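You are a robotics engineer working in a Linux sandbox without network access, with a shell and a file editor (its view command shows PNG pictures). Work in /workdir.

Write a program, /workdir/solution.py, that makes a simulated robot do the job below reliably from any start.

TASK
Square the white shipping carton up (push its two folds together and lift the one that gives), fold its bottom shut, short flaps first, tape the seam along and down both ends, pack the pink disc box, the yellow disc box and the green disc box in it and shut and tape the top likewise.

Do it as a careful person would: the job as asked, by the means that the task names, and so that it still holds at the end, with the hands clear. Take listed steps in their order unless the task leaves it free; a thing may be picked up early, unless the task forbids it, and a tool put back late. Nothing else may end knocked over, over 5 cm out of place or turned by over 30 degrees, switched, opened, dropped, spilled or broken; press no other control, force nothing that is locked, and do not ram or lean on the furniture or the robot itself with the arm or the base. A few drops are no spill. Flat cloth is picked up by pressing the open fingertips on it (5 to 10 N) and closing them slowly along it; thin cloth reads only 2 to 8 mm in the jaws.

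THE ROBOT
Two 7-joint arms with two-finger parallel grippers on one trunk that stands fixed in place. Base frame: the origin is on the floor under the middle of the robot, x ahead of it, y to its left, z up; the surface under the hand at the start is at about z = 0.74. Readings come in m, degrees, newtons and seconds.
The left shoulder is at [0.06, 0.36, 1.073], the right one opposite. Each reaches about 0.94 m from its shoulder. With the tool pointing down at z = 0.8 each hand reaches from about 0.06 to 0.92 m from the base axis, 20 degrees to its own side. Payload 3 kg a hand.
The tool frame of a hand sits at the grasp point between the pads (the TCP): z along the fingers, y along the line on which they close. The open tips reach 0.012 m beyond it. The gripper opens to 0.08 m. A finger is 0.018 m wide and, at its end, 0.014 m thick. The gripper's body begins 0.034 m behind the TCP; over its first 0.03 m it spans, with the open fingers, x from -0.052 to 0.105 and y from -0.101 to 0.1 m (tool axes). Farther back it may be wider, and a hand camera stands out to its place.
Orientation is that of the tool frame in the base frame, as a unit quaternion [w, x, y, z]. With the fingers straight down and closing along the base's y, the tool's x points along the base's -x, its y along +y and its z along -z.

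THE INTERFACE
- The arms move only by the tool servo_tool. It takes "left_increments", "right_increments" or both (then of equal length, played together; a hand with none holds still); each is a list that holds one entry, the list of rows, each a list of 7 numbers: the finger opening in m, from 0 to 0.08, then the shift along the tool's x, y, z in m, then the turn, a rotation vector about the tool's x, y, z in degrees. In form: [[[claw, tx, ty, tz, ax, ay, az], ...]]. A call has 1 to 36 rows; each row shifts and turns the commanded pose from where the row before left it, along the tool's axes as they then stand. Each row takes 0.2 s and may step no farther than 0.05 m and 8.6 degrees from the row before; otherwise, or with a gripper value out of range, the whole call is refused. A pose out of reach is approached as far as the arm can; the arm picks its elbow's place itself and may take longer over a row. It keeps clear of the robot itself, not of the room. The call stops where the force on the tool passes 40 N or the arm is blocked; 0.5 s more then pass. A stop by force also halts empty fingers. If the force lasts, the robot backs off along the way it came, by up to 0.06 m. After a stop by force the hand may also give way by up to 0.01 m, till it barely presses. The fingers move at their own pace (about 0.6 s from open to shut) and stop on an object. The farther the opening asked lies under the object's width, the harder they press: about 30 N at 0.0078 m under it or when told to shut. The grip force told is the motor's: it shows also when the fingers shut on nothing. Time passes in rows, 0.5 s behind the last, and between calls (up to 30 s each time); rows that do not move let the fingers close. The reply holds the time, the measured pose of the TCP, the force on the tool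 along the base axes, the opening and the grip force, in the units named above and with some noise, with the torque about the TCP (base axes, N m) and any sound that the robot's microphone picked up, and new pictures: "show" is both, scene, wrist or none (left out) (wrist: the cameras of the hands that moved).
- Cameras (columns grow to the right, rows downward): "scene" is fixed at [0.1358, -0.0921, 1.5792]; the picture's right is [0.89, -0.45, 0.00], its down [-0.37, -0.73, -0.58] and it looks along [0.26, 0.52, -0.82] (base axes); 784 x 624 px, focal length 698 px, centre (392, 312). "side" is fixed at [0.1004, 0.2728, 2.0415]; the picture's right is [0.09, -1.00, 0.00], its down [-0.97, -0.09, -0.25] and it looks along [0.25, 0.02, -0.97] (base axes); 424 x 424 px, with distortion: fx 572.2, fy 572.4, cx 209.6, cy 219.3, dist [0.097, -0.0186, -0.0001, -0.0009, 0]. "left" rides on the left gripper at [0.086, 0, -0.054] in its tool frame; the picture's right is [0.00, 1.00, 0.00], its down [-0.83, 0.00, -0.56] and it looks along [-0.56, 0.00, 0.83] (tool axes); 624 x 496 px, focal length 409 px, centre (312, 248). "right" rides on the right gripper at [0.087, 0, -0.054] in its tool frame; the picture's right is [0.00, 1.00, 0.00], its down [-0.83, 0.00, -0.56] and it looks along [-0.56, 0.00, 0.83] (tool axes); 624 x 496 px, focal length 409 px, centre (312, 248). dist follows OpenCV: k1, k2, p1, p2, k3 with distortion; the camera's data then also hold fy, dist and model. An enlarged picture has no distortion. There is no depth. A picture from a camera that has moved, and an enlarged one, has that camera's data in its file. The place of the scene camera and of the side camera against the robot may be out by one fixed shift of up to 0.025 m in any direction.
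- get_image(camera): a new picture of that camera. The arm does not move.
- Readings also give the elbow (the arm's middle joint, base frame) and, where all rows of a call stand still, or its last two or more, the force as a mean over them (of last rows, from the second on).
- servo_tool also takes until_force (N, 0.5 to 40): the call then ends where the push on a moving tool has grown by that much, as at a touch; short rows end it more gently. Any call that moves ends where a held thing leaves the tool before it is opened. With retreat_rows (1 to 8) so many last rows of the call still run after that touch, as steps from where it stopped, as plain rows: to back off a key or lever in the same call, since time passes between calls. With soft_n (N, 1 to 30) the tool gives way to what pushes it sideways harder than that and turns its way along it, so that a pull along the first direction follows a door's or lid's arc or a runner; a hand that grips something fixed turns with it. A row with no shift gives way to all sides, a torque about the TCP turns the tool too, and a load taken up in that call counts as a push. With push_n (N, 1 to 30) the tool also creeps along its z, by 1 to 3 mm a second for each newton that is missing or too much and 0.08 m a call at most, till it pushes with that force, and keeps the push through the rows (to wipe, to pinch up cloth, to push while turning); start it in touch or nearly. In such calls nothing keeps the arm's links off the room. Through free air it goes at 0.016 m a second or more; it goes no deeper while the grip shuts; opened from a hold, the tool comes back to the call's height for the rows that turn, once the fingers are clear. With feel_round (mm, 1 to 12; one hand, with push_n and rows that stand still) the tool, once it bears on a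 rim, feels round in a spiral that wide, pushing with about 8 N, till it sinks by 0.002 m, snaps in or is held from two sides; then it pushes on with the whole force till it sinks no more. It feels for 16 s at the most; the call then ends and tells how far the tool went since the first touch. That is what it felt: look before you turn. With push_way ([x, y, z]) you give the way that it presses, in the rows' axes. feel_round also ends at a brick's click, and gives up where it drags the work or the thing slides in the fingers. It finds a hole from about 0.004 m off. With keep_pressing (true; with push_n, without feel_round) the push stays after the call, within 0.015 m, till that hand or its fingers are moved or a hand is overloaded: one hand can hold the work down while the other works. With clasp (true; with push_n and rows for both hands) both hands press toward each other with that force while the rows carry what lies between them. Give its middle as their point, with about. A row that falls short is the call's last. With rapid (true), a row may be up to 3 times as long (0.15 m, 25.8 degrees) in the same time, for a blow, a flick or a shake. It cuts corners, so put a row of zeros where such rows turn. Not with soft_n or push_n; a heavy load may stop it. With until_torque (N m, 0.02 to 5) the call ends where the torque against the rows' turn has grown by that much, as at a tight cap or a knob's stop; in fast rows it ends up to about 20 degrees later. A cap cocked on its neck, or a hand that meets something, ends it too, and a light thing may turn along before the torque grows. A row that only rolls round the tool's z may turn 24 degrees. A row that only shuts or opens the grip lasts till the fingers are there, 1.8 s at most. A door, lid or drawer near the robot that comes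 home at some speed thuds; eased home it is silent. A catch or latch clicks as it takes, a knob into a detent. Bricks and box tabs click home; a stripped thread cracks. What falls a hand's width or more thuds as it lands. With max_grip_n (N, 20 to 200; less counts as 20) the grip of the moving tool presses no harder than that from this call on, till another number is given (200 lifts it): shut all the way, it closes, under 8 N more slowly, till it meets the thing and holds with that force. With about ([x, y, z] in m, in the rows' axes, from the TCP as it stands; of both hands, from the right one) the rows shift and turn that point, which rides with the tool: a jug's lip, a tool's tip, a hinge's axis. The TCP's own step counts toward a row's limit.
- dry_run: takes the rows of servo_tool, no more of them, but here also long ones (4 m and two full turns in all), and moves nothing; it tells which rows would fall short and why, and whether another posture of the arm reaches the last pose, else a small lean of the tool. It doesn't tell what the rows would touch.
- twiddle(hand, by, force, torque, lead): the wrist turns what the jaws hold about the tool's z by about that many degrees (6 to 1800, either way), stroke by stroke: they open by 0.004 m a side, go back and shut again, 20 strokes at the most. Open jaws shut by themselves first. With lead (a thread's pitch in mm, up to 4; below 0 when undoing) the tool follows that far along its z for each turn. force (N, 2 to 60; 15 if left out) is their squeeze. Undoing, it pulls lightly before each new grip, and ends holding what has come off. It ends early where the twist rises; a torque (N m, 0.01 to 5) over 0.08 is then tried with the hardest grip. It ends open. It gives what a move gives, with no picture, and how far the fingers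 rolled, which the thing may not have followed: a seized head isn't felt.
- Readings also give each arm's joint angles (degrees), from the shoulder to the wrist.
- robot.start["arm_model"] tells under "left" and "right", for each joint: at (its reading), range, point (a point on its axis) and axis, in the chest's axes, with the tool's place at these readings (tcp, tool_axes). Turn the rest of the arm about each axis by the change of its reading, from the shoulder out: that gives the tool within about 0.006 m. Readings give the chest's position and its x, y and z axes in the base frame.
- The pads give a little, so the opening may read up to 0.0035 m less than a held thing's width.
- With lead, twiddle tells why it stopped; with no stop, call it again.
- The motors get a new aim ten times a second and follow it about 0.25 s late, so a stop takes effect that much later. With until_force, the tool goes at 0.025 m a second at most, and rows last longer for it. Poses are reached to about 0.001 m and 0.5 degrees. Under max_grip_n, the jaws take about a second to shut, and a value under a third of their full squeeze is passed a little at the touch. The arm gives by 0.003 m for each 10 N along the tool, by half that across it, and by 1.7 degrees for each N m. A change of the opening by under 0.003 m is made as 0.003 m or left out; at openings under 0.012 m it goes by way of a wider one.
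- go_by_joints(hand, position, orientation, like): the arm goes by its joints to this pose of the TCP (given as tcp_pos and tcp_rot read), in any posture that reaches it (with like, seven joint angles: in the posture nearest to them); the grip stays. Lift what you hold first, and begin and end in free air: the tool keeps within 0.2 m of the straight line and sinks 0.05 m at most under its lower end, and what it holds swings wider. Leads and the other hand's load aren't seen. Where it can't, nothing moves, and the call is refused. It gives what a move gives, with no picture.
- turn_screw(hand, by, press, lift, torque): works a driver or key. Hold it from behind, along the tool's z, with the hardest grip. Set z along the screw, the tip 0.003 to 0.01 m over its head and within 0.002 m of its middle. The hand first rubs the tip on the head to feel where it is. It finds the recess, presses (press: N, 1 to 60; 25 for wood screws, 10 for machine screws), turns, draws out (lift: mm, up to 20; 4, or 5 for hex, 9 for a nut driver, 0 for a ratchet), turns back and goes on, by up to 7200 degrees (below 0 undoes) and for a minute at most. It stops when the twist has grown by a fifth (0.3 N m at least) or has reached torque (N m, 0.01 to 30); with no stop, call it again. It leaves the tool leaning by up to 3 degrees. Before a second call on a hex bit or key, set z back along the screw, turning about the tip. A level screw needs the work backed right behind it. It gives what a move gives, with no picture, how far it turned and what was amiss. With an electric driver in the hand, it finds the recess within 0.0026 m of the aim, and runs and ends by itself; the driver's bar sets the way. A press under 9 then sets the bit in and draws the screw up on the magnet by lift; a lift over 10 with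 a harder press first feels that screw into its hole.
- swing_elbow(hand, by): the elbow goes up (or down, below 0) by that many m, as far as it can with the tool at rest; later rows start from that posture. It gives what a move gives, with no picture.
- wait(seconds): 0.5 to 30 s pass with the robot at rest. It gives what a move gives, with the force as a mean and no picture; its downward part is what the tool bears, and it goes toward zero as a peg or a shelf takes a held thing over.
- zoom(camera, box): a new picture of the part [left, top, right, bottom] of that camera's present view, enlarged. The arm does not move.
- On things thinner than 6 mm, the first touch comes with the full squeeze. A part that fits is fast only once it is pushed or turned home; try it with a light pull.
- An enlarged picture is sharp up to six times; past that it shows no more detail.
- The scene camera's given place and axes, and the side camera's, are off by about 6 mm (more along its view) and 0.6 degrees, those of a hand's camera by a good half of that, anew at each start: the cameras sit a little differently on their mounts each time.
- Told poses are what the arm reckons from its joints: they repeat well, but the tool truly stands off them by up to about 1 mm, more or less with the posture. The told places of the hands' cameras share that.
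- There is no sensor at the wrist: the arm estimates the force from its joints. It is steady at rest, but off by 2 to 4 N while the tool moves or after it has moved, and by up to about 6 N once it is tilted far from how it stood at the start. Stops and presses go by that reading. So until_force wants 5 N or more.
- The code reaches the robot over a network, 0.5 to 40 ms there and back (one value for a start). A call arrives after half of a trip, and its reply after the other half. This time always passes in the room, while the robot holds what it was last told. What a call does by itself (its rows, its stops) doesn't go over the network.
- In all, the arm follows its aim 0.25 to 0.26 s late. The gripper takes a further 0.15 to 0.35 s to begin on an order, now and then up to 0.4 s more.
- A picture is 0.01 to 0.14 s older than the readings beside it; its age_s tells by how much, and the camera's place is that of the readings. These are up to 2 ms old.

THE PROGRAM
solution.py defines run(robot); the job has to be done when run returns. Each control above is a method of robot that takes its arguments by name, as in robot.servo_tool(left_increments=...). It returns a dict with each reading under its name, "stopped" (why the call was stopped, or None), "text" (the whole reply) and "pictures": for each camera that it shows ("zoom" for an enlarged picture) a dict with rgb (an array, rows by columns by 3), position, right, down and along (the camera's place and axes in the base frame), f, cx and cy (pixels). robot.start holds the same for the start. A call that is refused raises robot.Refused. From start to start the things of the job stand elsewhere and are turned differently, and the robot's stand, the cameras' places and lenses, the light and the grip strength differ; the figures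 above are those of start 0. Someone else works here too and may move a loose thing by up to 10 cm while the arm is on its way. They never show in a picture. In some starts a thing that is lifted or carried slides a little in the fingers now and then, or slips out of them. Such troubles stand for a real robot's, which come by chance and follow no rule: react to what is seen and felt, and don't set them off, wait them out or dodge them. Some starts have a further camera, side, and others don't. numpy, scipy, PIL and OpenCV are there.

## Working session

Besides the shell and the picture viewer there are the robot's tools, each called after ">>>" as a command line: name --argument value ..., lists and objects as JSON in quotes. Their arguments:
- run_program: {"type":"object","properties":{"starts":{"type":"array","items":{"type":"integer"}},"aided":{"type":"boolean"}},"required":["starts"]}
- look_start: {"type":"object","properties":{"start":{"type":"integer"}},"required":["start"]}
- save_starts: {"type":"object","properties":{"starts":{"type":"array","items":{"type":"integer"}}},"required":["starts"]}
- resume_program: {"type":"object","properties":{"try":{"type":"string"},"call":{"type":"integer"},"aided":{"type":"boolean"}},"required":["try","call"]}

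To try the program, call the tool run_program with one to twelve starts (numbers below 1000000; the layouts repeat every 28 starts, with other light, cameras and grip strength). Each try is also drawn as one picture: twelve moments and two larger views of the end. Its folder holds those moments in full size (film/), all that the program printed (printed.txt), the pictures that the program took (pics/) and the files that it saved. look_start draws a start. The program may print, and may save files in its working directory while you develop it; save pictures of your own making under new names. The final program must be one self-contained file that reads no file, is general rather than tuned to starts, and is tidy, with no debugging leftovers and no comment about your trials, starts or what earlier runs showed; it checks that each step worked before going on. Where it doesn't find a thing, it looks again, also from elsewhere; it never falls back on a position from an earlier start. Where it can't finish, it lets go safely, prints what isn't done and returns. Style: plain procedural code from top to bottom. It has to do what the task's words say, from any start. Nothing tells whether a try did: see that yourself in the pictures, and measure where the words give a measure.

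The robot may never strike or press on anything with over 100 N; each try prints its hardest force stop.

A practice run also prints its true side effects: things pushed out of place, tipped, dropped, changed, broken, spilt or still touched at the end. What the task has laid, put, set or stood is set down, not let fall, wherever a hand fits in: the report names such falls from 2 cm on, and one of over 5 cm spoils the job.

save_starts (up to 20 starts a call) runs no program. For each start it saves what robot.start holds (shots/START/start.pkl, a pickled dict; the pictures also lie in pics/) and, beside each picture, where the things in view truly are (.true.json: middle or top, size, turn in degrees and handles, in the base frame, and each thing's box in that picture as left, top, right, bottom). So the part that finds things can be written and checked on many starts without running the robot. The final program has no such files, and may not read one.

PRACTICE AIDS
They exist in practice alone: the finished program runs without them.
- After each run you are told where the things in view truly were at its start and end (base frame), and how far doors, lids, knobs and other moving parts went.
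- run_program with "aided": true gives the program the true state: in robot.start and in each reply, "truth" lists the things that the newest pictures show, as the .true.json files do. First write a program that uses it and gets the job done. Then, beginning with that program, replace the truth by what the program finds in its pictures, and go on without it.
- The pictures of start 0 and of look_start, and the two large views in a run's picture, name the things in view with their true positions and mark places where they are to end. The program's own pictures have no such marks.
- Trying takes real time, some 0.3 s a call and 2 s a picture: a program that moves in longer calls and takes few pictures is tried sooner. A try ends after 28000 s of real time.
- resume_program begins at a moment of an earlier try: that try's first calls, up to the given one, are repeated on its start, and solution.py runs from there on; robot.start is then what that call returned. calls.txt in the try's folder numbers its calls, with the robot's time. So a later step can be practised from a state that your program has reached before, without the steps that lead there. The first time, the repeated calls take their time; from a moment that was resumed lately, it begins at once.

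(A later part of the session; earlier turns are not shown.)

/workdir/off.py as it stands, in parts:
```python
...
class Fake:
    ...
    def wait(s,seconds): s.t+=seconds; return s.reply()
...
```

View /workdir/runs/111_start99/film.png

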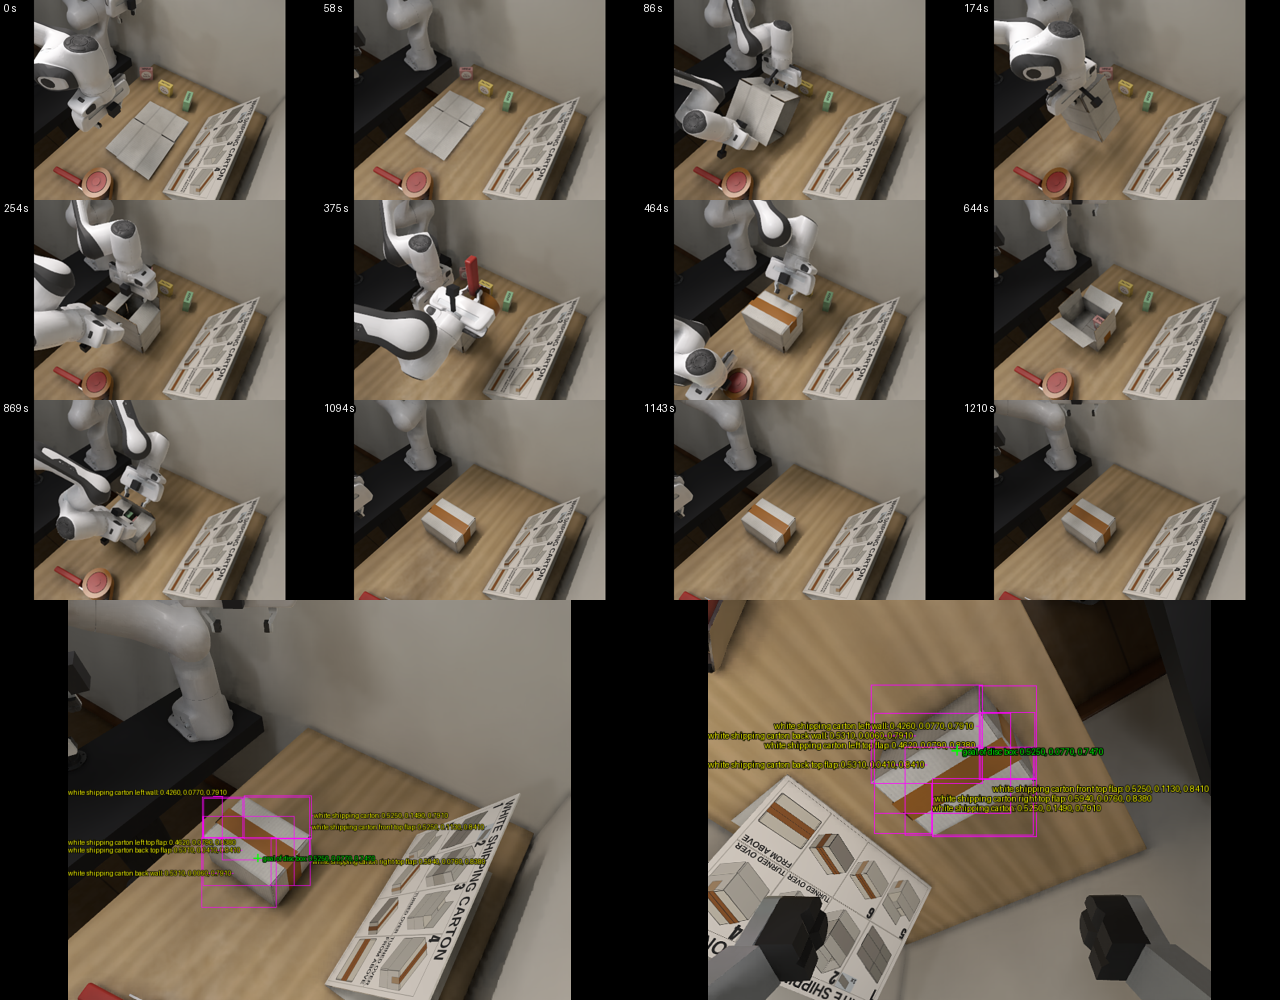

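```bash
cd /workdir && cat gv.py; python3 gv.py 111_start99 53- 54- 55- 56-; cat src/see.py
```

```text
"""gv.py folder n [n...]: draws the noted poses into the looks of a run -> v/a.png"""
import sys,os; os.environ['OMP_NUM_THREADS']='1'
from vis import *
for f in ('paths','room'): exec(open('src/%s.py'%f).read())
def getg(folder,n):
    pics,T,K=pickle.load(open('runs/%s/g%02d.pkl'%(folder,n),'rb')); S.update(K)
    return [dict(prepare(c,p),rgb=p['rgb']) for c,p in pics.items() if c in HANDS],T
if __name__=='__main__':
    out=[]
    for n in sys.argv[2:]:
        V,T=getg(sys.argv[1],int(n.rstrip('-')))
        out+=draw(V,[] if n.endswith('-') else [(SHAPES[k],p) for k,p in S['at'].items() if k in SHAPES])
    if len(out)%2: out.append(out[0]*0)
    cv2.imwrite('v/a.png',np.vstack([np.hstack(out[i:i+2])[100:] for i in range(0,len(out),2)]))


# ---------------------------------------------------------------- pictures

WOOD = np.array([0.14, 0.23])
# Each paint: the middle of its log(red / green) and log(green / blue), and how far they stray.
PAINTS = {'wood': (0.14, 0.23, 0.06, 0.09), 'white': (-0.01, -0.02, 0.07, 0.08), 'pink': (0.27, 0.01, 0.09, 0.09),
          'yellow': (0.11, 0.5, 0.08, 0.12), 'green': (-0.26, 0.2, 0.11, 0.08), 'orange': (0.38, 0.64, 0.13, 0.22),
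          'red': (0.85, 0.05, 0.35, 0.16)}


def prepare(camera, picture):
    """A view: the camera's data, and the picture as two hues and a lightness.
    A camera's colour cast is the one under which its first picture shows the most white together with the most wood."""
    logs = np.log(cv2.GaussianBlur(picture['rgb'].astype(np.float32), (0, 0), 0.7) + 8)
    tone = np.dstack([logs[..., 0] - logs[..., 1], logs[..., 1] - logs[..., 2], logs.mean(2) - np.percentile(logs.mean(2), 70)])
    if camera not in S['casts']:
        hues, bins = tone[tone[..., 2] > -0.4][:, :2], np.linspace(-0.255, 0.255, 52)
        white, wood = (cv2.GaussianBlur(np.histogram2d(*(hues - paint).T, bins)[0], (0, 0), 2) for paint in (0, WOOD))
        S['casts'][camera] = np.array(np.unravel_index((wood * np.sqrt(white)).argmax(), wood.shape)) * 0.01 - 0.25
    tone[..., :2] -= S['casts'][camera]
    if camera in HANDS:
        tone[378:] = np.nan
    told = np.array(picture['position']), np.column_stack([picture[k] for k in ('right', 'down', 'along')])
    return mounted(dict(camera=camera, told=told, f=picture['f'], centre=np.array([picture['cx'], picture['cy']]) - 0.5,
                        tone=tone), S['mounts'])


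def mounted(view, mounts):
    """The view as it truly stands, given how far each hand's camera is shifted and turned on its mount."""
    mount = mounts[HANDS.index(view['camera'])] if view['camera'] in HANDS else np.zeros(6)
    origin, axes = view['told']
    return dict(view, origin=origin + axes @ mount[:3], axes=axes @ Rotation.from_rotvec(mount[3:], degrees=True).as_matrix())


def project(view, points):
    seen = (points - view['origin']) @ view['axes']
    return view['centre'] + view['f'] * seen[..., :2] / np.maximum(seen[..., 2:], 1e-3)


def lookup(image, pixels):
    """The image's values at the pixels, nan outside it."""
    flat = pixels.reshape(-1, 2).astype(np.float32)
    padded = np.pad(flat, ((0, -len(flat) % 1024), (0, 0))).reshape(-1, 1024, 2)
    values = cv2.remap(image, padded, None, cv2.INTER_LINEAR, borderValue=(np.nan,) * 3)
    return values.reshape(padded.size // 2, -1)[:len(flat)].reshape(pixels.shape[:-1] + image.shape[2:])


def likeness(tone, paint):
    a, b, da, db = PAINTS[paint]
    return 1 / (1 + (((tone[..., 0] - a) / da) ** 2 + ((tone[..., 1] - b) / db) ** 2) ** 2)


def find_table(views):
    """The table's near corner at the wall and its direction, from the larger patches of wood in view. None if there is too little."""
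    x, y = np.meshgrid(np.arange(0.1, 1.15, 0.005), np.arange(-0.8, 0.8, 0.005), indexing='ij')
    cells = np.dstack([x, y, np.full_like(x, TABLE)])
    tones = [lookup(view['tone'], project(view, cells)) for view in views]
    wood = np.any([(likeness(tone, 'wood') > 0.4) & (tone[..., 2] > -0.8) for tone in tones], 0)
    wood = cv2.morphologyEx(np.uint8(wood), cv2.MORPH_OPEN, np.ones((9, 9)))
    patches = cv2.connectedComponents(cv2.dilate(wood, np.ones((15, 15))))[1] * wood
    cells = cells[np.bincount(patches.ravel())[patches] * wood > 900]
    if len(cells) < 2000:
        return None
    found = []
    for yaw in np.arange(-60, 60.1, 0.5):
        ahead, left = cells @ heading(yaw), cells @ heading(yaw + 90)
        near, far_left = np.percentile(ahead, 0.3), np.percentile(left, 99.7)
        snug = np.exp((near - ahead) / 0.03).sum() + np.exp((left - far_left) / 0.03).sum()
        found.append((snug * (near > 0 and far_left > S['left'][0] @ heading(yaw + 90)), *(near * heading(yaw) + far_left * heading(yaw + 90))[:2], yaw))
    return np.array(max(found)[1:])


# ---------------------------------------------------------------- shapes: painted flat faces, in a thing's own axes

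LENGTH, WIDTH, DEPTH, FLAP = 0.1015, 0.0715, 0.1, 0.07
BOX, LYING_BOX = np.array([0.038, 0.016, 0.038]), np.array([0.038, 0.038, 0.016])
HUB, MIRROR = np.array([0.0375, 0.0095, 0.0525]), np.array([1, -1, 1])
COLOURS = ('pink', 'yellow', 'green')
BOXES = {form + colour: half for colour in COLOURS for form, half in (('', BOX), ('fallen ', LYING_BOX))}


def panel(paint, middle, a, b):
    return paint, middle + np.array([a + b, b - a, -a - b, a - b])


def block(paint, middle, half):
    x, y, z = np.diag(half)
    return [panel(paint, middle + c, a, b) for c, a, b in ((z, x, y), (x, y, z), (-x, y, z), (y, x, z), (-y, x, z))]


def disc(paint, middle, radius):
    return paint, middle + radius * np.array([heading(a) for a in range(0, 360, 20)])


def box_shape(name):
    return lambda: block(name.split()[-1], BOXES[name][2] * Z, BOXES[name])


def gun_shape():
    """The handle, the tape roll and its hub. The gun's x points from the handle to the roller."""
    return block('red', np.array([-0.087, -0.018, 0.0285]), (0.065, 0.0095, 0.016)) + [
        disc('orange', HUB, 0.0545), disc('red', HUB + 0.001 * Z, 0.037)]


def fallen_gun_shape():
    """The gun on its other face, with its grey side plate on top."""
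    plate = [(0.143, 0.047), (0.138, 0.056), (-0.043, 0.031), (-0.039, -0.023), (0.064, -0.023)]
    return block('red', np.array([-0.097, 0.018, 0.021]), (0.055, 0.0095, 0.016)) + [
        ('white', np.array([(x, y, 0.058) for x, y in plate])),
        disc('orange', HUB * MIRROR, 0.0545), disc('red', HUB * MIRROR + 0.001 * Z, 0.037)]


def leaflet_shape():
    up = 0.1485 * (cos(63) * X + sin(63) * Z)
    return [panel('white', up, up, 0.21 * Y)]


def table_shape():
    """The table's top, from its near corner at the wall."""
    return [panel('wood', np.array([0.75, -0.75, 0]), 0.75 * X, 0.75 * Y)]


def flat_shape():
    """The flat carton's upper layer: the short wall on the left, the long one on the right, and their flaps."""
    return [panel('white', np.array([x, y, z]), deep * X, (half - 0.003 * (x != 0)) * Y)
            for y, z, half in ((0.1003, 0.0086, 0.07), (-0.07, 0.0115, 0.1003))
            for x, deep in ((-0.085, 0.035), (0, 0.05), (0.085, 0.035))]


def carton_shape(lying, shut):
    """The opened carton, standing or lying with its mouth toward -x, its other end shut or not.
    Its pose goes on with its skew and with how far the mouth's flaps are folded in: the short ones, then the long ones."""
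    def shape(skew, *angles):
        if lying:
            mouth, long, wide = -X, rot(X, -skew) @ Z, Y
            rim = LENGTH * long[2] * Z + DEPTH / 2 * mouth
        else:
            mouth, long, wide = Z, X, heading(90 - skew)
            rim = (DEPTH + (0.001 if shut else FLAP)) * Z
        faces = [panel('white', rim - DEPTH * mouth, LENGTH * long, WIDTH * wide)] * shut
        walls = [(k * LENGTH * long, WIDTH * wide, 0.0035) for k in (1, -1)] + [(k * WIDTH * wide, LENGTH * long, 0) for k in (1, -1)]
        for (out, side, drop), angle in zip(walls, angles):
            inward, narrow = -unit(out - unit(side) * (out @ unit(side))), side - 0.0042 * unit(side)
            flap = FLAP / 2 * (cos(angle) * mouth + sin(angle) * inward)
            faces += [panel('white', rim + out - (DEPTH + drop) / 2 * mouth, (DEPTH - drop) / 2 * mouth, side),
                      panel('white', rim + out - drop * mouth + flap, flap, narrow)]
            faces += [panel('white', rim + out - (DEPTH + FLAP / 2) * mouth, FLAP / 2 * mouth, narrow)] * (not shut)
        return faces
    return shape


def placed(points, pose):
    """Points of a thing in the base frame; its pose is x, y and its turn."""
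    return points @ rot(Z, pose[2]).T + (pose[0], pose[1], TABLE)


def faces_at(shape, pose):
    return [(paint, placed(corners, pose)) for paint, corners in shape(*pose[3:])]


def hidden(view, points, faces):
    rays, covered = points - view['origin'], np.zeros(len(points), bool)
    for _, corners in faces:
        sides = np.roll(corners, -1, 0) - corners
        normal = np.cross(sides[0], sides[1])
        share = (corners[0] - view['origin']) @ normal / (rays @ normal + 1e-15)
        inward = np.cross(normal, sides)
        covered |= (share < 0.999) & ((view['origin'] + share[:, None] * rays) @ inward.T > (corners * inward).sum(1)).all(1)
    return covered


# ---------------------------------------------------------------- fitting shapes to views

def edge_marks(faces):
    """Marks along all edges: the two corners that each lies between, how far along, and its face."""
    marks, first = [], 0
    for k, (_, corners) in enumerate(faces):
        for i, side in enumerate(np.roll(corners, -1, 0) - corners):
            count = int(np.ceil(np.linalg.norm(side) / 0.009))
            marks += [(first + i, first + (i + 1) % len(corners), (j + 0.5) / count, k) for j in range(count)]
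        first += len(corners)
    return [np.array(column) for column in zip(*marks)]


def mark_points(faces, marks):
    corners = np.vstack([corners for _, corners in faces])
    sides = corners[marks[1]] - corners[marks[0]]
    return corners[marks[0]] + marks[2][:, None] * sides, sides


def match_edges(view, faces, marks, reach):
    """For the marks in view: their numbers, their outward normals, the best edge within so many pixels, and how clear it is."""
    points, sides = mark_points(faces, marks)
    inner = np.array([corners.mean(0) for _, corners in faces])[marks[3]] - points
    inner = points + 0.003 * inner / np.linalg.norm(inner, axis=1, keepdims=True)
    pixels = project(view, points)
    tangents = project(view, points + 0.01 * sides) - pixels
    tangents /= np.linalg.norm(tangents, axis=1, keepdims=True) + 1e-9
    normals = tangents[:, ::-1] * (1, -1)
    normals *= np.where(((pixels - project(view, inner)) * normals).sum(1, keepdims=True) < 0, -1, 1)
    steps = np.arange(-reach - 4, reach + 3)
    lines = pixels[:, None] + steps[:, None] * normals[:, None]
    tone = np.mean([lookup(view['tone'], lines + k * tangents[:, None]) for k in (-1.5, 0, 1.5)], 0)
    seen = np.flatnonzero(~np.isnan(tone).any((1, 2)) & ~hidden(view, inner, faces))
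    tone = tone[seen]
    slope = np.linalg.norm((tone[:, 4:] - tone[:, 2:-2]) * (1.3, 1.3, 1), axis=2)
    before, here, after = slope[:, :-2], slope[:, 1:-1], slope[:, 2:]
    paints = np.array([paint for paint, _ in faces])[marks[3][seen]]
    painted = np.zeros(here.shape)
    for paint in set(paints):
        painted[paints == paint] = likeness(tone[paints == paint, 1:2 * reach + 2], paint)
    clear = here ** 2 / (here ** 2 + 0.08 ** 2) * (0.2 + 0.8 * painted) * (here >= before) * (here >= after)
    best = (np.arange(len(seen)), (clear * np.exp(-(steps[4:-2] / (reach + 1)) ** 2)).argmax(1))
    shift = best[1] - reach + np.clip((after - before)[best] / (2 * (2 * here - before - after)[best] + 1e-6), -0.5, 0.5)
    return seen, normals[seen], pixels[seen] + shift[:, None] * normals[seen], clear[best]


def agreement(views, shape, pose, reach=2):
    """A score for how well the shape's edges in view lie on edges, and the share of them that do."""
    faces = faces_at(shape, pose)
    clear = np.concatenate([match_edges(view, faces, edge_marks(faces), reach)[3] for view in views])
    return (clear - 0.35).sum(), clear.sum() / max(len(clear), 30)


def pull_onto_edges(state, spread, prior, sights, reaches):
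    """Changes the state till shapes' edges lie on those in the views. sights(state) lists views, each with a shape's faces.
    The state is taken to be within the spread of the prior, or of where it stands if there is none."""
    marks = [edge_marks(faces) for _, faces in sights(state)]
    for reach in reaches:
        matches = [match_edges(view, faces, mark, reach) for (view, faces), mark in zip(sights(state), marks)]
        weights = np.concatenate([match[3] for match in matches]) / 8

        def misses(at):
            return np.concatenate([((project(view, mark_points(faces, mark)[0][seen]) - pixels) * normals).sum(1)
                                   for (view, faces), mark, (seen, normals, pixels, _) in zip(sights(at), marks, matches)])

        miss, change = misses(state), np.zeros(len(state))
        J = np.column_stack([(misses(state + step / 50) - miss) * 50 for step in np.diag(spread)])
        for width in (reach, reach * 0.7, reach * 0.5, reach * 0.4):
            weighted = J.T * weights / (1 + ((miss + J @ change) / width) ** 2) ** 2
            change = -np.linalg.solve(weighted @ J + np.eye(len(state)), weighted @ miss + np.nan_to_num((state - prior) / spread))
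        state = state + change * spread
    return state


def refine(views, shape, pose, reaches=(14, 9, 6, 4, 3)):
    spread = np.array([0.02, 0.02, 10, 2, 4, 4, 4, 4][:len(pose)])
    return pull_onto_edges(np.array(pose, float), spread, np.r_[[np.nan] * 3, pose[3:]],
                           lambda at: [(view, faces) for faces in [faces_at(shape, at)] for view in views], reaches)


def calibrate(views, things):
    """Finds the mounts of the hands' cameras under which all views agree on the things, each a shape and its pose."""
    def sights(state):
        shapes = [faces_at(shape, pose) for (shape, _), pose in zip(things, state[12:].reshape(-1, 3))]
        return [(view, faces) for view in [mounted(view, state[:12].reshape(2, 6)) for view in views] for faces in shapes]

    state = np.concatenate([*S['mounts'], *(pose for _, pose in things)])
    spread = np.array(([0.002] * 3 + [0.22] * 3) * 2 + [0.02, 0.02, 10] * len(things))
    state = pull_onto_edges(state, spread, np.r_[np.zeros(12), state[12:] * np.nan], sights, (10, 8, 6, 4, 3, 3))
    S['mounts'] = state[:12].reshape(2, 6)
    return state[12:].reshape(-1, 3)


def spots_on(faces):
    return [(paint, corners.mean(0) + share * (corner - corners.mean(0)))
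            for paint, corners in faces for corner in corners[::len(corners) // 4] for share in (0.45, 0.85)]


def search(views, spots, places, turns, count=5):
    """The places and turns, well apart, at which a thing's spots (paint, point) show their paints best."""
    scores = np.zeros((len(turns), len(places)))
    for view, paint in [(view, paint) for view in views for paint in {paint for paint, _ in spots}]:
        shows = cv2.GaussianBlur(likeness(view['tone'], paint) * (view['tone'][..., 2] > -1.5), (0, 0), 1.5) - 0.3
        points = np.array([point for name, point in spots if name == paint])
        for k, turn in enumerate(turns):
            scores[k] += np.nansum(lookup(shows, project(view, places[:, None] + points @ rot(Z, turn).T)), 1)
    poses = []
    for _ in range(count):
        k, i = np.unravel_index(scores.argmax(), scores.shape)
        poses.append([*places[i, :2], turns[k]])
        scores[np.ix_(np.abs(wrap(turns - turns[k])) < 25, np.linalg.norm(places - places[i], axis=1) < 0.035)] = -np.inf
    return poses


def best_fit(views, shape, poses):
    """The best of the poses once refined, after nudges that get it off any wrong edges."""
    def best(tries):
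        return max((refine(views, shape, at) for at in tries), key=lambda at: agreement(views, shape, at))

    pose = best(poses)
    nudges = [np.r_[0.014 * heading(pose[2] + a)[:2], 0] for a in (0, 90, 180, 270)] + [(0, 0, a) for a in (-9, 0, 9)]
    return best([np.r_[pose[:3] + nudge, pose[3:]] for nudge in nudges])


def fit_flaps(views, shape, pose, flaps):
    """Tries each of these flaps at all its angles."""
    for k in flaps:
        tries = [np.r_[pose[:k], angle, pose[k + 1:]] for angle in np.r_[pose[k], -80:91:6]]
        pose = max(tries, key=lambda at: agreement(views, shape, at, 3)[0] - 3 * (at[k] != pose[k]))
    return refine(views, shape, pose, (6, 4, 3))


def table_places(step, near=0.0, far=0.62):
    a, b = np.meshgrid(np.arange(near, far, step), np.arange(0, 1.0, step))
    return S['corner'] + a.reshape(-1, 1) * S['inward'] - b.reshape(-1, 1) * np.cross(Z, S['inward'])


def wood_at(xs, ys):
    return [('wood', np.array([x, y, 0])) for x in xs for y in ys]


SHAPES = {name: box_shape(name) for name in BOXES}
SHAPES.update({'tape gun': gun_shape, 'fallen tape gun': fallen_gun_shape, 'leaflet': leaflet_shape, 'flat carton': flat_shape,
               'lying sleeve': carton_shape(True, False), 'standing sleeve': carton_shape(False, False),
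               'lying carton': carton_shape(True, True), 'standing carton': carton_shape(False, True)})
THINGS = COLOURS + ('tape gun', 'leaflet', 'flat carton')
SPOTS = {name: spots_on(SHAPES[name]()) for name in BOXES}
SPOTS['leaflet'] = [('white', np.array([z / 2, y, z])) for z in (0.015, 0.06) for y in np.linspace(-0.19, 0.19, 7)] \
    + wood_at([-0.02], np.linspace(-0.2, 0.2, 7)) + wood_at([0.01], [-0.235, 0.235])
SPOTS['flat carton'] = spots_on(flat_shape()) + 2 * wood_at([-0.14, 0.14], [-0.15, -0.05, 0.05, 0.15]) \
    + 2 * wood_at([-0.1, 0, 0.1], [-0.19, 0.19])
SPOTS['tape gun'] = spots_on(gun_shape()[::6]) + [('orange', HUB + 0.046 * heading(a)) for a in range(0, 360, 45)]
SPOTS['fallen tape gun'] = spots_on(fallen_gun_shape()[:6:5]) \
    + [('orange', HUB * MIRROR + 0.046 * heading(a)) for a in range(-140, -30, 20)]


def spot(name, guess, views):
    """The pose at which the views show a thing best, its score and the share of its edges that they show there.
    The opened carton, being as white as the leaflet, is only looked for near the guess."""
    shape, places, turns = SHAPES[name], table_places(0.013), np.arange(0, 180 if name in BOXES else 360, 10)
    if name == 'leaflet':
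        places, turns = table_places(0.013, 0.3, 0.65), azimuth(S['inward']) + np.arange(-30, 31, 5)
    if name in SPOTS:
        poses = search(views, SPOTS[name], places, turns, 6)
    else:
        places = places[(np.linalg.norm(places[:, :2] - guess[:2], axis=1) < 0.14) & (room(places[:, None], ['leaflet']) > 0.07)]
        poses = search(views, spots_on(shape(*guess[3:])), places, guess[2] + np.arange(-40, 41, 10), 6)
        poses = [np.r_[pose, guess[3:]] for pose in poses]
    pose = best_fit(views, shape, poses + [guess] * (guess is not None))
    return (pose,) + agreement(views, shape, pose)
```

View /workdir/v/a.png

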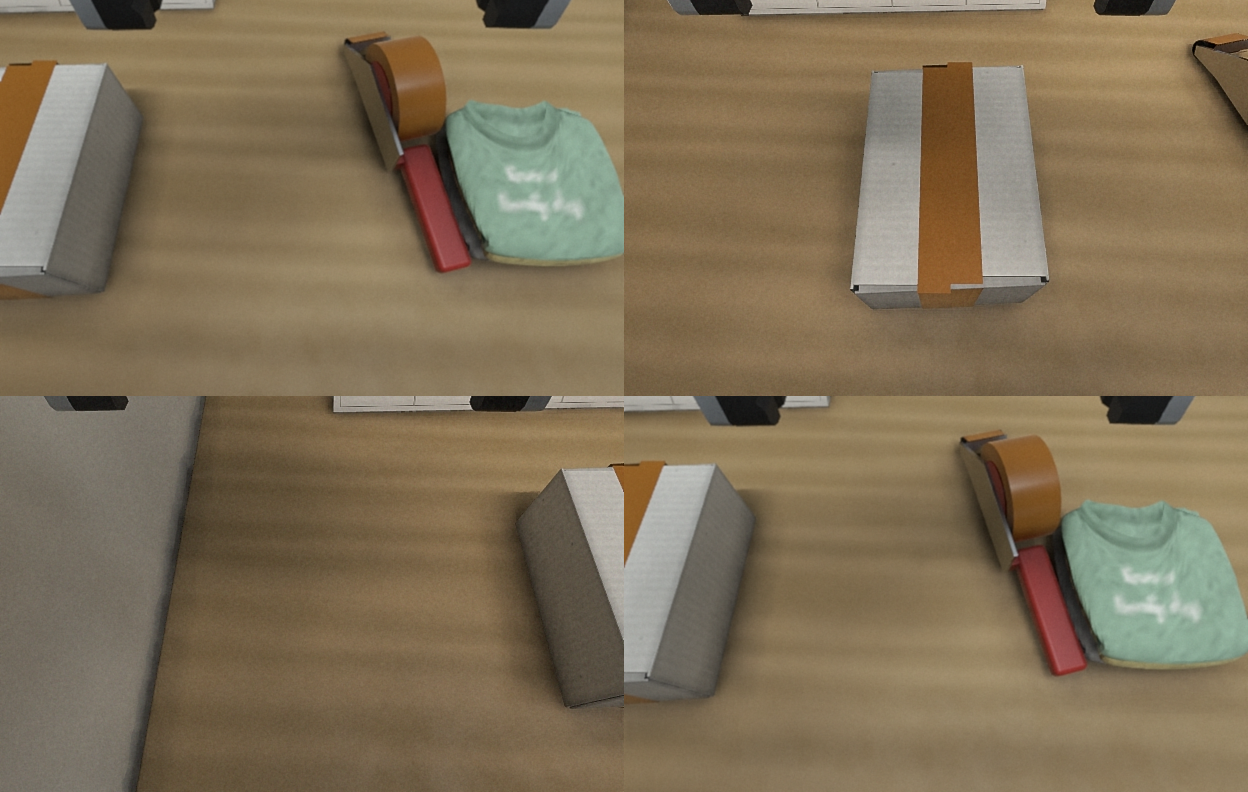

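```bash
cd /workdir && for d in $(ls -dv runs/{080,083,089,096,104,106,111}_*); do awk -v d=$d '/^== /{k=$2} /held thing left/&&/!!/{s=$2; getline a; p=1; printf "%s step %s %s ", d,k,s} p&&/^\[(snag|down)\]/{match($0,/R p=[^ ]*/); r=substr($0,RSTART,RLENGTH); match($0,/L p=[^ ]*/); print r, substr($0,RSTART,RLENGTH); p=0}' $d/log.txt; done | sed 's/runs\///'; ls runs/111_start99 | grep -v -E "pkl|png"; tail -3 runs/111_start99/calls.txt | cut -c1-300
```

```text
080_start40 step 15 t=1035.8 R p=609,-150,1045 L p=562,142,913
080_start43 step 15 t=893.0 R p=537,-221,927 L p=450,94,856
083_start50 step 12 t=639.6 R p=342,-199,1281 L p=532,421,868
083_start55 step 12 t=640.5 R p=498,-154,1335 L p=404,288,1094
083_start55 step 13 t=715.7 R p=327,-186,1281 L p=483,521,983
089_start35 step 11 t=610.8 R p=312,-184,1282 L p=482,357,1094
089_start38 step 11 t=669.5 R p=390,-180,1282 L p=602,220,1094
089_start54 step 6 t=434.6 R p=542,-154,1046 L p=543,157,982
089_start54 step 13 t=779.6 R p=323,-184,1283 L p=716,458,883
096_start58 step 11 t=659.2 R p=356,-181,1282 L p=641,426,902
096_start58 step 11 t=696.5 R p=356,-180,1282 L p=643,415,910
096_start58 step 16 t=1029.7 R p=685,-83,1077 L p=480,86,857
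096_start58 step 16 t=1032.3 R p=488,-76,1220 L p=434,268,1210
096_start61 step 6 t=456.3 R p=585,-129,772 
096_start65 step 11 t=652.1 R p=343,-150,1281 L p=440,417,988
096_start65 step 11 t=685.3 R p=344,-150,1282 L p=413,412,865
096_start81 step 6 t=539.4 R p=814,-312,1148 L p=458,6,1281
104_start66 step 6 t=396.4 R p=594,-187,1037 L p=510,96,926
104_start66 step 13 t=883.6 R p=392,-179,1283 L p=641,436,1032
104_start74 step 6 t=305.4 R p=610,-241,834 L p=449,75,926
104_start74 step 13 t=765.6 R p=327,-200,1282 L p=582,311,1095
104_start109 step 6 t=472.9 R p=548,-529,1088 L p=547,-276,928
106_start83 step 6 t=350.0 R p=635,-42,1147 L p=421,109,925
106_start83 step 6 t=352.6 R p=374,-53,1210 L p=296,396,1280
111_start97 step 16 t=1048.2 R p=603,-153,1061 L p=553,128,912
111_start97 step 17 t=1202.9 R p=685,-259,1116 L p=326,364,1282
111_start99 step 12 t=664.3 R p=327,-199,1281 L p=541,371,891
111_start99 step 16 t=1050.0 R p=453,-210,1095 L p=328,364,1282
111_start100 step 6 t=441.1 R p=680,-61,1146 L p=568,157,982
111_start100 step 16 t=1139.0 R p=669,-73,1076 L p=575,146,912
calls.txt
film
log.txt
pics
printed.txt
solution.py
542 1206.4 s servo_tool
543 1208.6 s servo_tool
544 1210.2 s servo_tool
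```

```bash
cd /workdir && cat > solution.py <<'E'
def run(robot):
    robot.wait(seconds=0.5)
E
grep -c . runs/111_start99/calls.txt; cat src/dev.py | sed -n 1,113p | grep -n "def gun_now" -A12
```

```text
544
111:def gun_now():
112-    t = [truth(S['robot'].get_image(camera=c)).get('red tape gun') for c in ('left', 'right')]; t = t[0] or t[1]
113-    print('     gun', t and (I(np.array(t['centre']) * 1e3), t['yaw'], t['tilt'], I((np.array(t['handles'][0]) - measured('right')[0]) * 1e3)), 'p', I(measured('right')[0] * 1e3), 'F', I(force('right')), 'g%.1f' % (jaws('right') * 1e3))
```

>>> resume_program --try "111_start99" --call 441

```text
start 99: the program ran to its end; ended at 1076 s after 1 calls; force stops 0; side effects: none; picture: runs/112_start99/film.png
truly, at the start (base frame, m): white shipping carton middle [0.616, 0.177, 0.741], turned -89.0 degrees; disc box middle [0.369, 0.404, 0.778], turned -144.0 degrees; white shipping carton inside top [0.571, 0.176, 0.813], turned -89.0 degrees; disc box middle [0.529, 0.37, 0.778], turned -178.0 degrees; disc box middle [0.673, 0.362, 0.778], turned 105.0 degrees; white shipping carton back bottom flap middle [0.533, 0.035, 0.75], turned to 0.0 degrees (shut 90.0, open 0.0); white shipping carton right bottom flap middle [0.537, 0.005, 0.744], turned to -0.0 degrees (shut 90.0, open 0.0); white shipping carton back wall middle [0.618, 0.037, 0.75], turned to 178.0 degrees (shut 90.0, open 0.0); white shipping carton right wall middle [0.619, 0.007, 0.744], turned to 2.0 degrees (shut 90.0, open 0.0); red tape gun middle [0.561, -0.201, 0.769], turned 11.0 degrees; white shipping carton right top flap middle [0.701, 0.008, 0.744], turned to -0.0 degrees (shut 90.0, open 0.0); white shipping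 carton back top flap middle [0.704, 0.039, 0.75], turned to 0.0 degrees (shut 90.0, open 0.0); white shipping carton front bottom flap middle [0.53, 0.175, 0.741], turned to 0.0 degrees (shut 90.0, open 0.0); white shipping carton left bottom flap middle [0.533, 0.205, 0.747], turned to 0.0 degrees (shut 90.0, open 0.0); white shipping carton left wall middle [0.615, 0.207, 0.747], turned to 2.0 degrees (shut 90.0, open 0.0); white shipping carton front top flap middle [0.701, 0.178, 0.741], turned to 0.0 degrees (shut 90.0, open 0.0)
truly, at the end (base frame, m): white shipping carton middle [0.525, 0.149, 0.791], turned 0.0 degrees; disc box middle [0.578, 0.104, 0.784], turned 0.0 degrees; white shipping carton inside top [0.525, 0.077, 0.747], turned 0.0 degrees; disc box middle [0.574, 0.049, 0.784], turned 180.0 degrees; disc box middle [0.48, 0.106, 0.784], turned -1.0 degrees
truly, parts that move: white shipping carton back bottom flap turns from 90 (shut) to 0 (open) degrees: 0 at the start, -1.6 to 90.3 on the way, 90 at the end; white shipping carton right bottom flap turns from 90 (shut) to 0 (open) degrees: -0 at the start, -0 to 121.2 on the way, 89.7 at the end; white shipping carton back wall turns from 90 (shut) to 0 (open) degrees: 178 at the start, 48.3 to 178 on the way, 92.7 at the end; white shipping carton right wall turns from 90 (shut) to 0 (open) degrees: 2 at the start, 2 to 131.7 on the way, 87.3 at the end; white shipping carton right top flap turns from 90 (shut) to 0 (open) degrees: -0 at the start, -0 to 100.6 on the way, 90 at the end; white shipping carton back top flap turns from 90 (shut) to 0 (open) degrees: 0 at the start, -105.5 to 90.3 on the way, 90.1 at the end; white shipping carton front bottom flap turns from 90 (shut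) to 0 (open) degrees: 0 at the start, 0 to 90.3 on the way, 90 at the end; white shipping carton left bottom flap turns from 90 (shut) to 0 (open) degrees: 0 at the start, 0 to 101.5 on the way, 89.7 at the end
```

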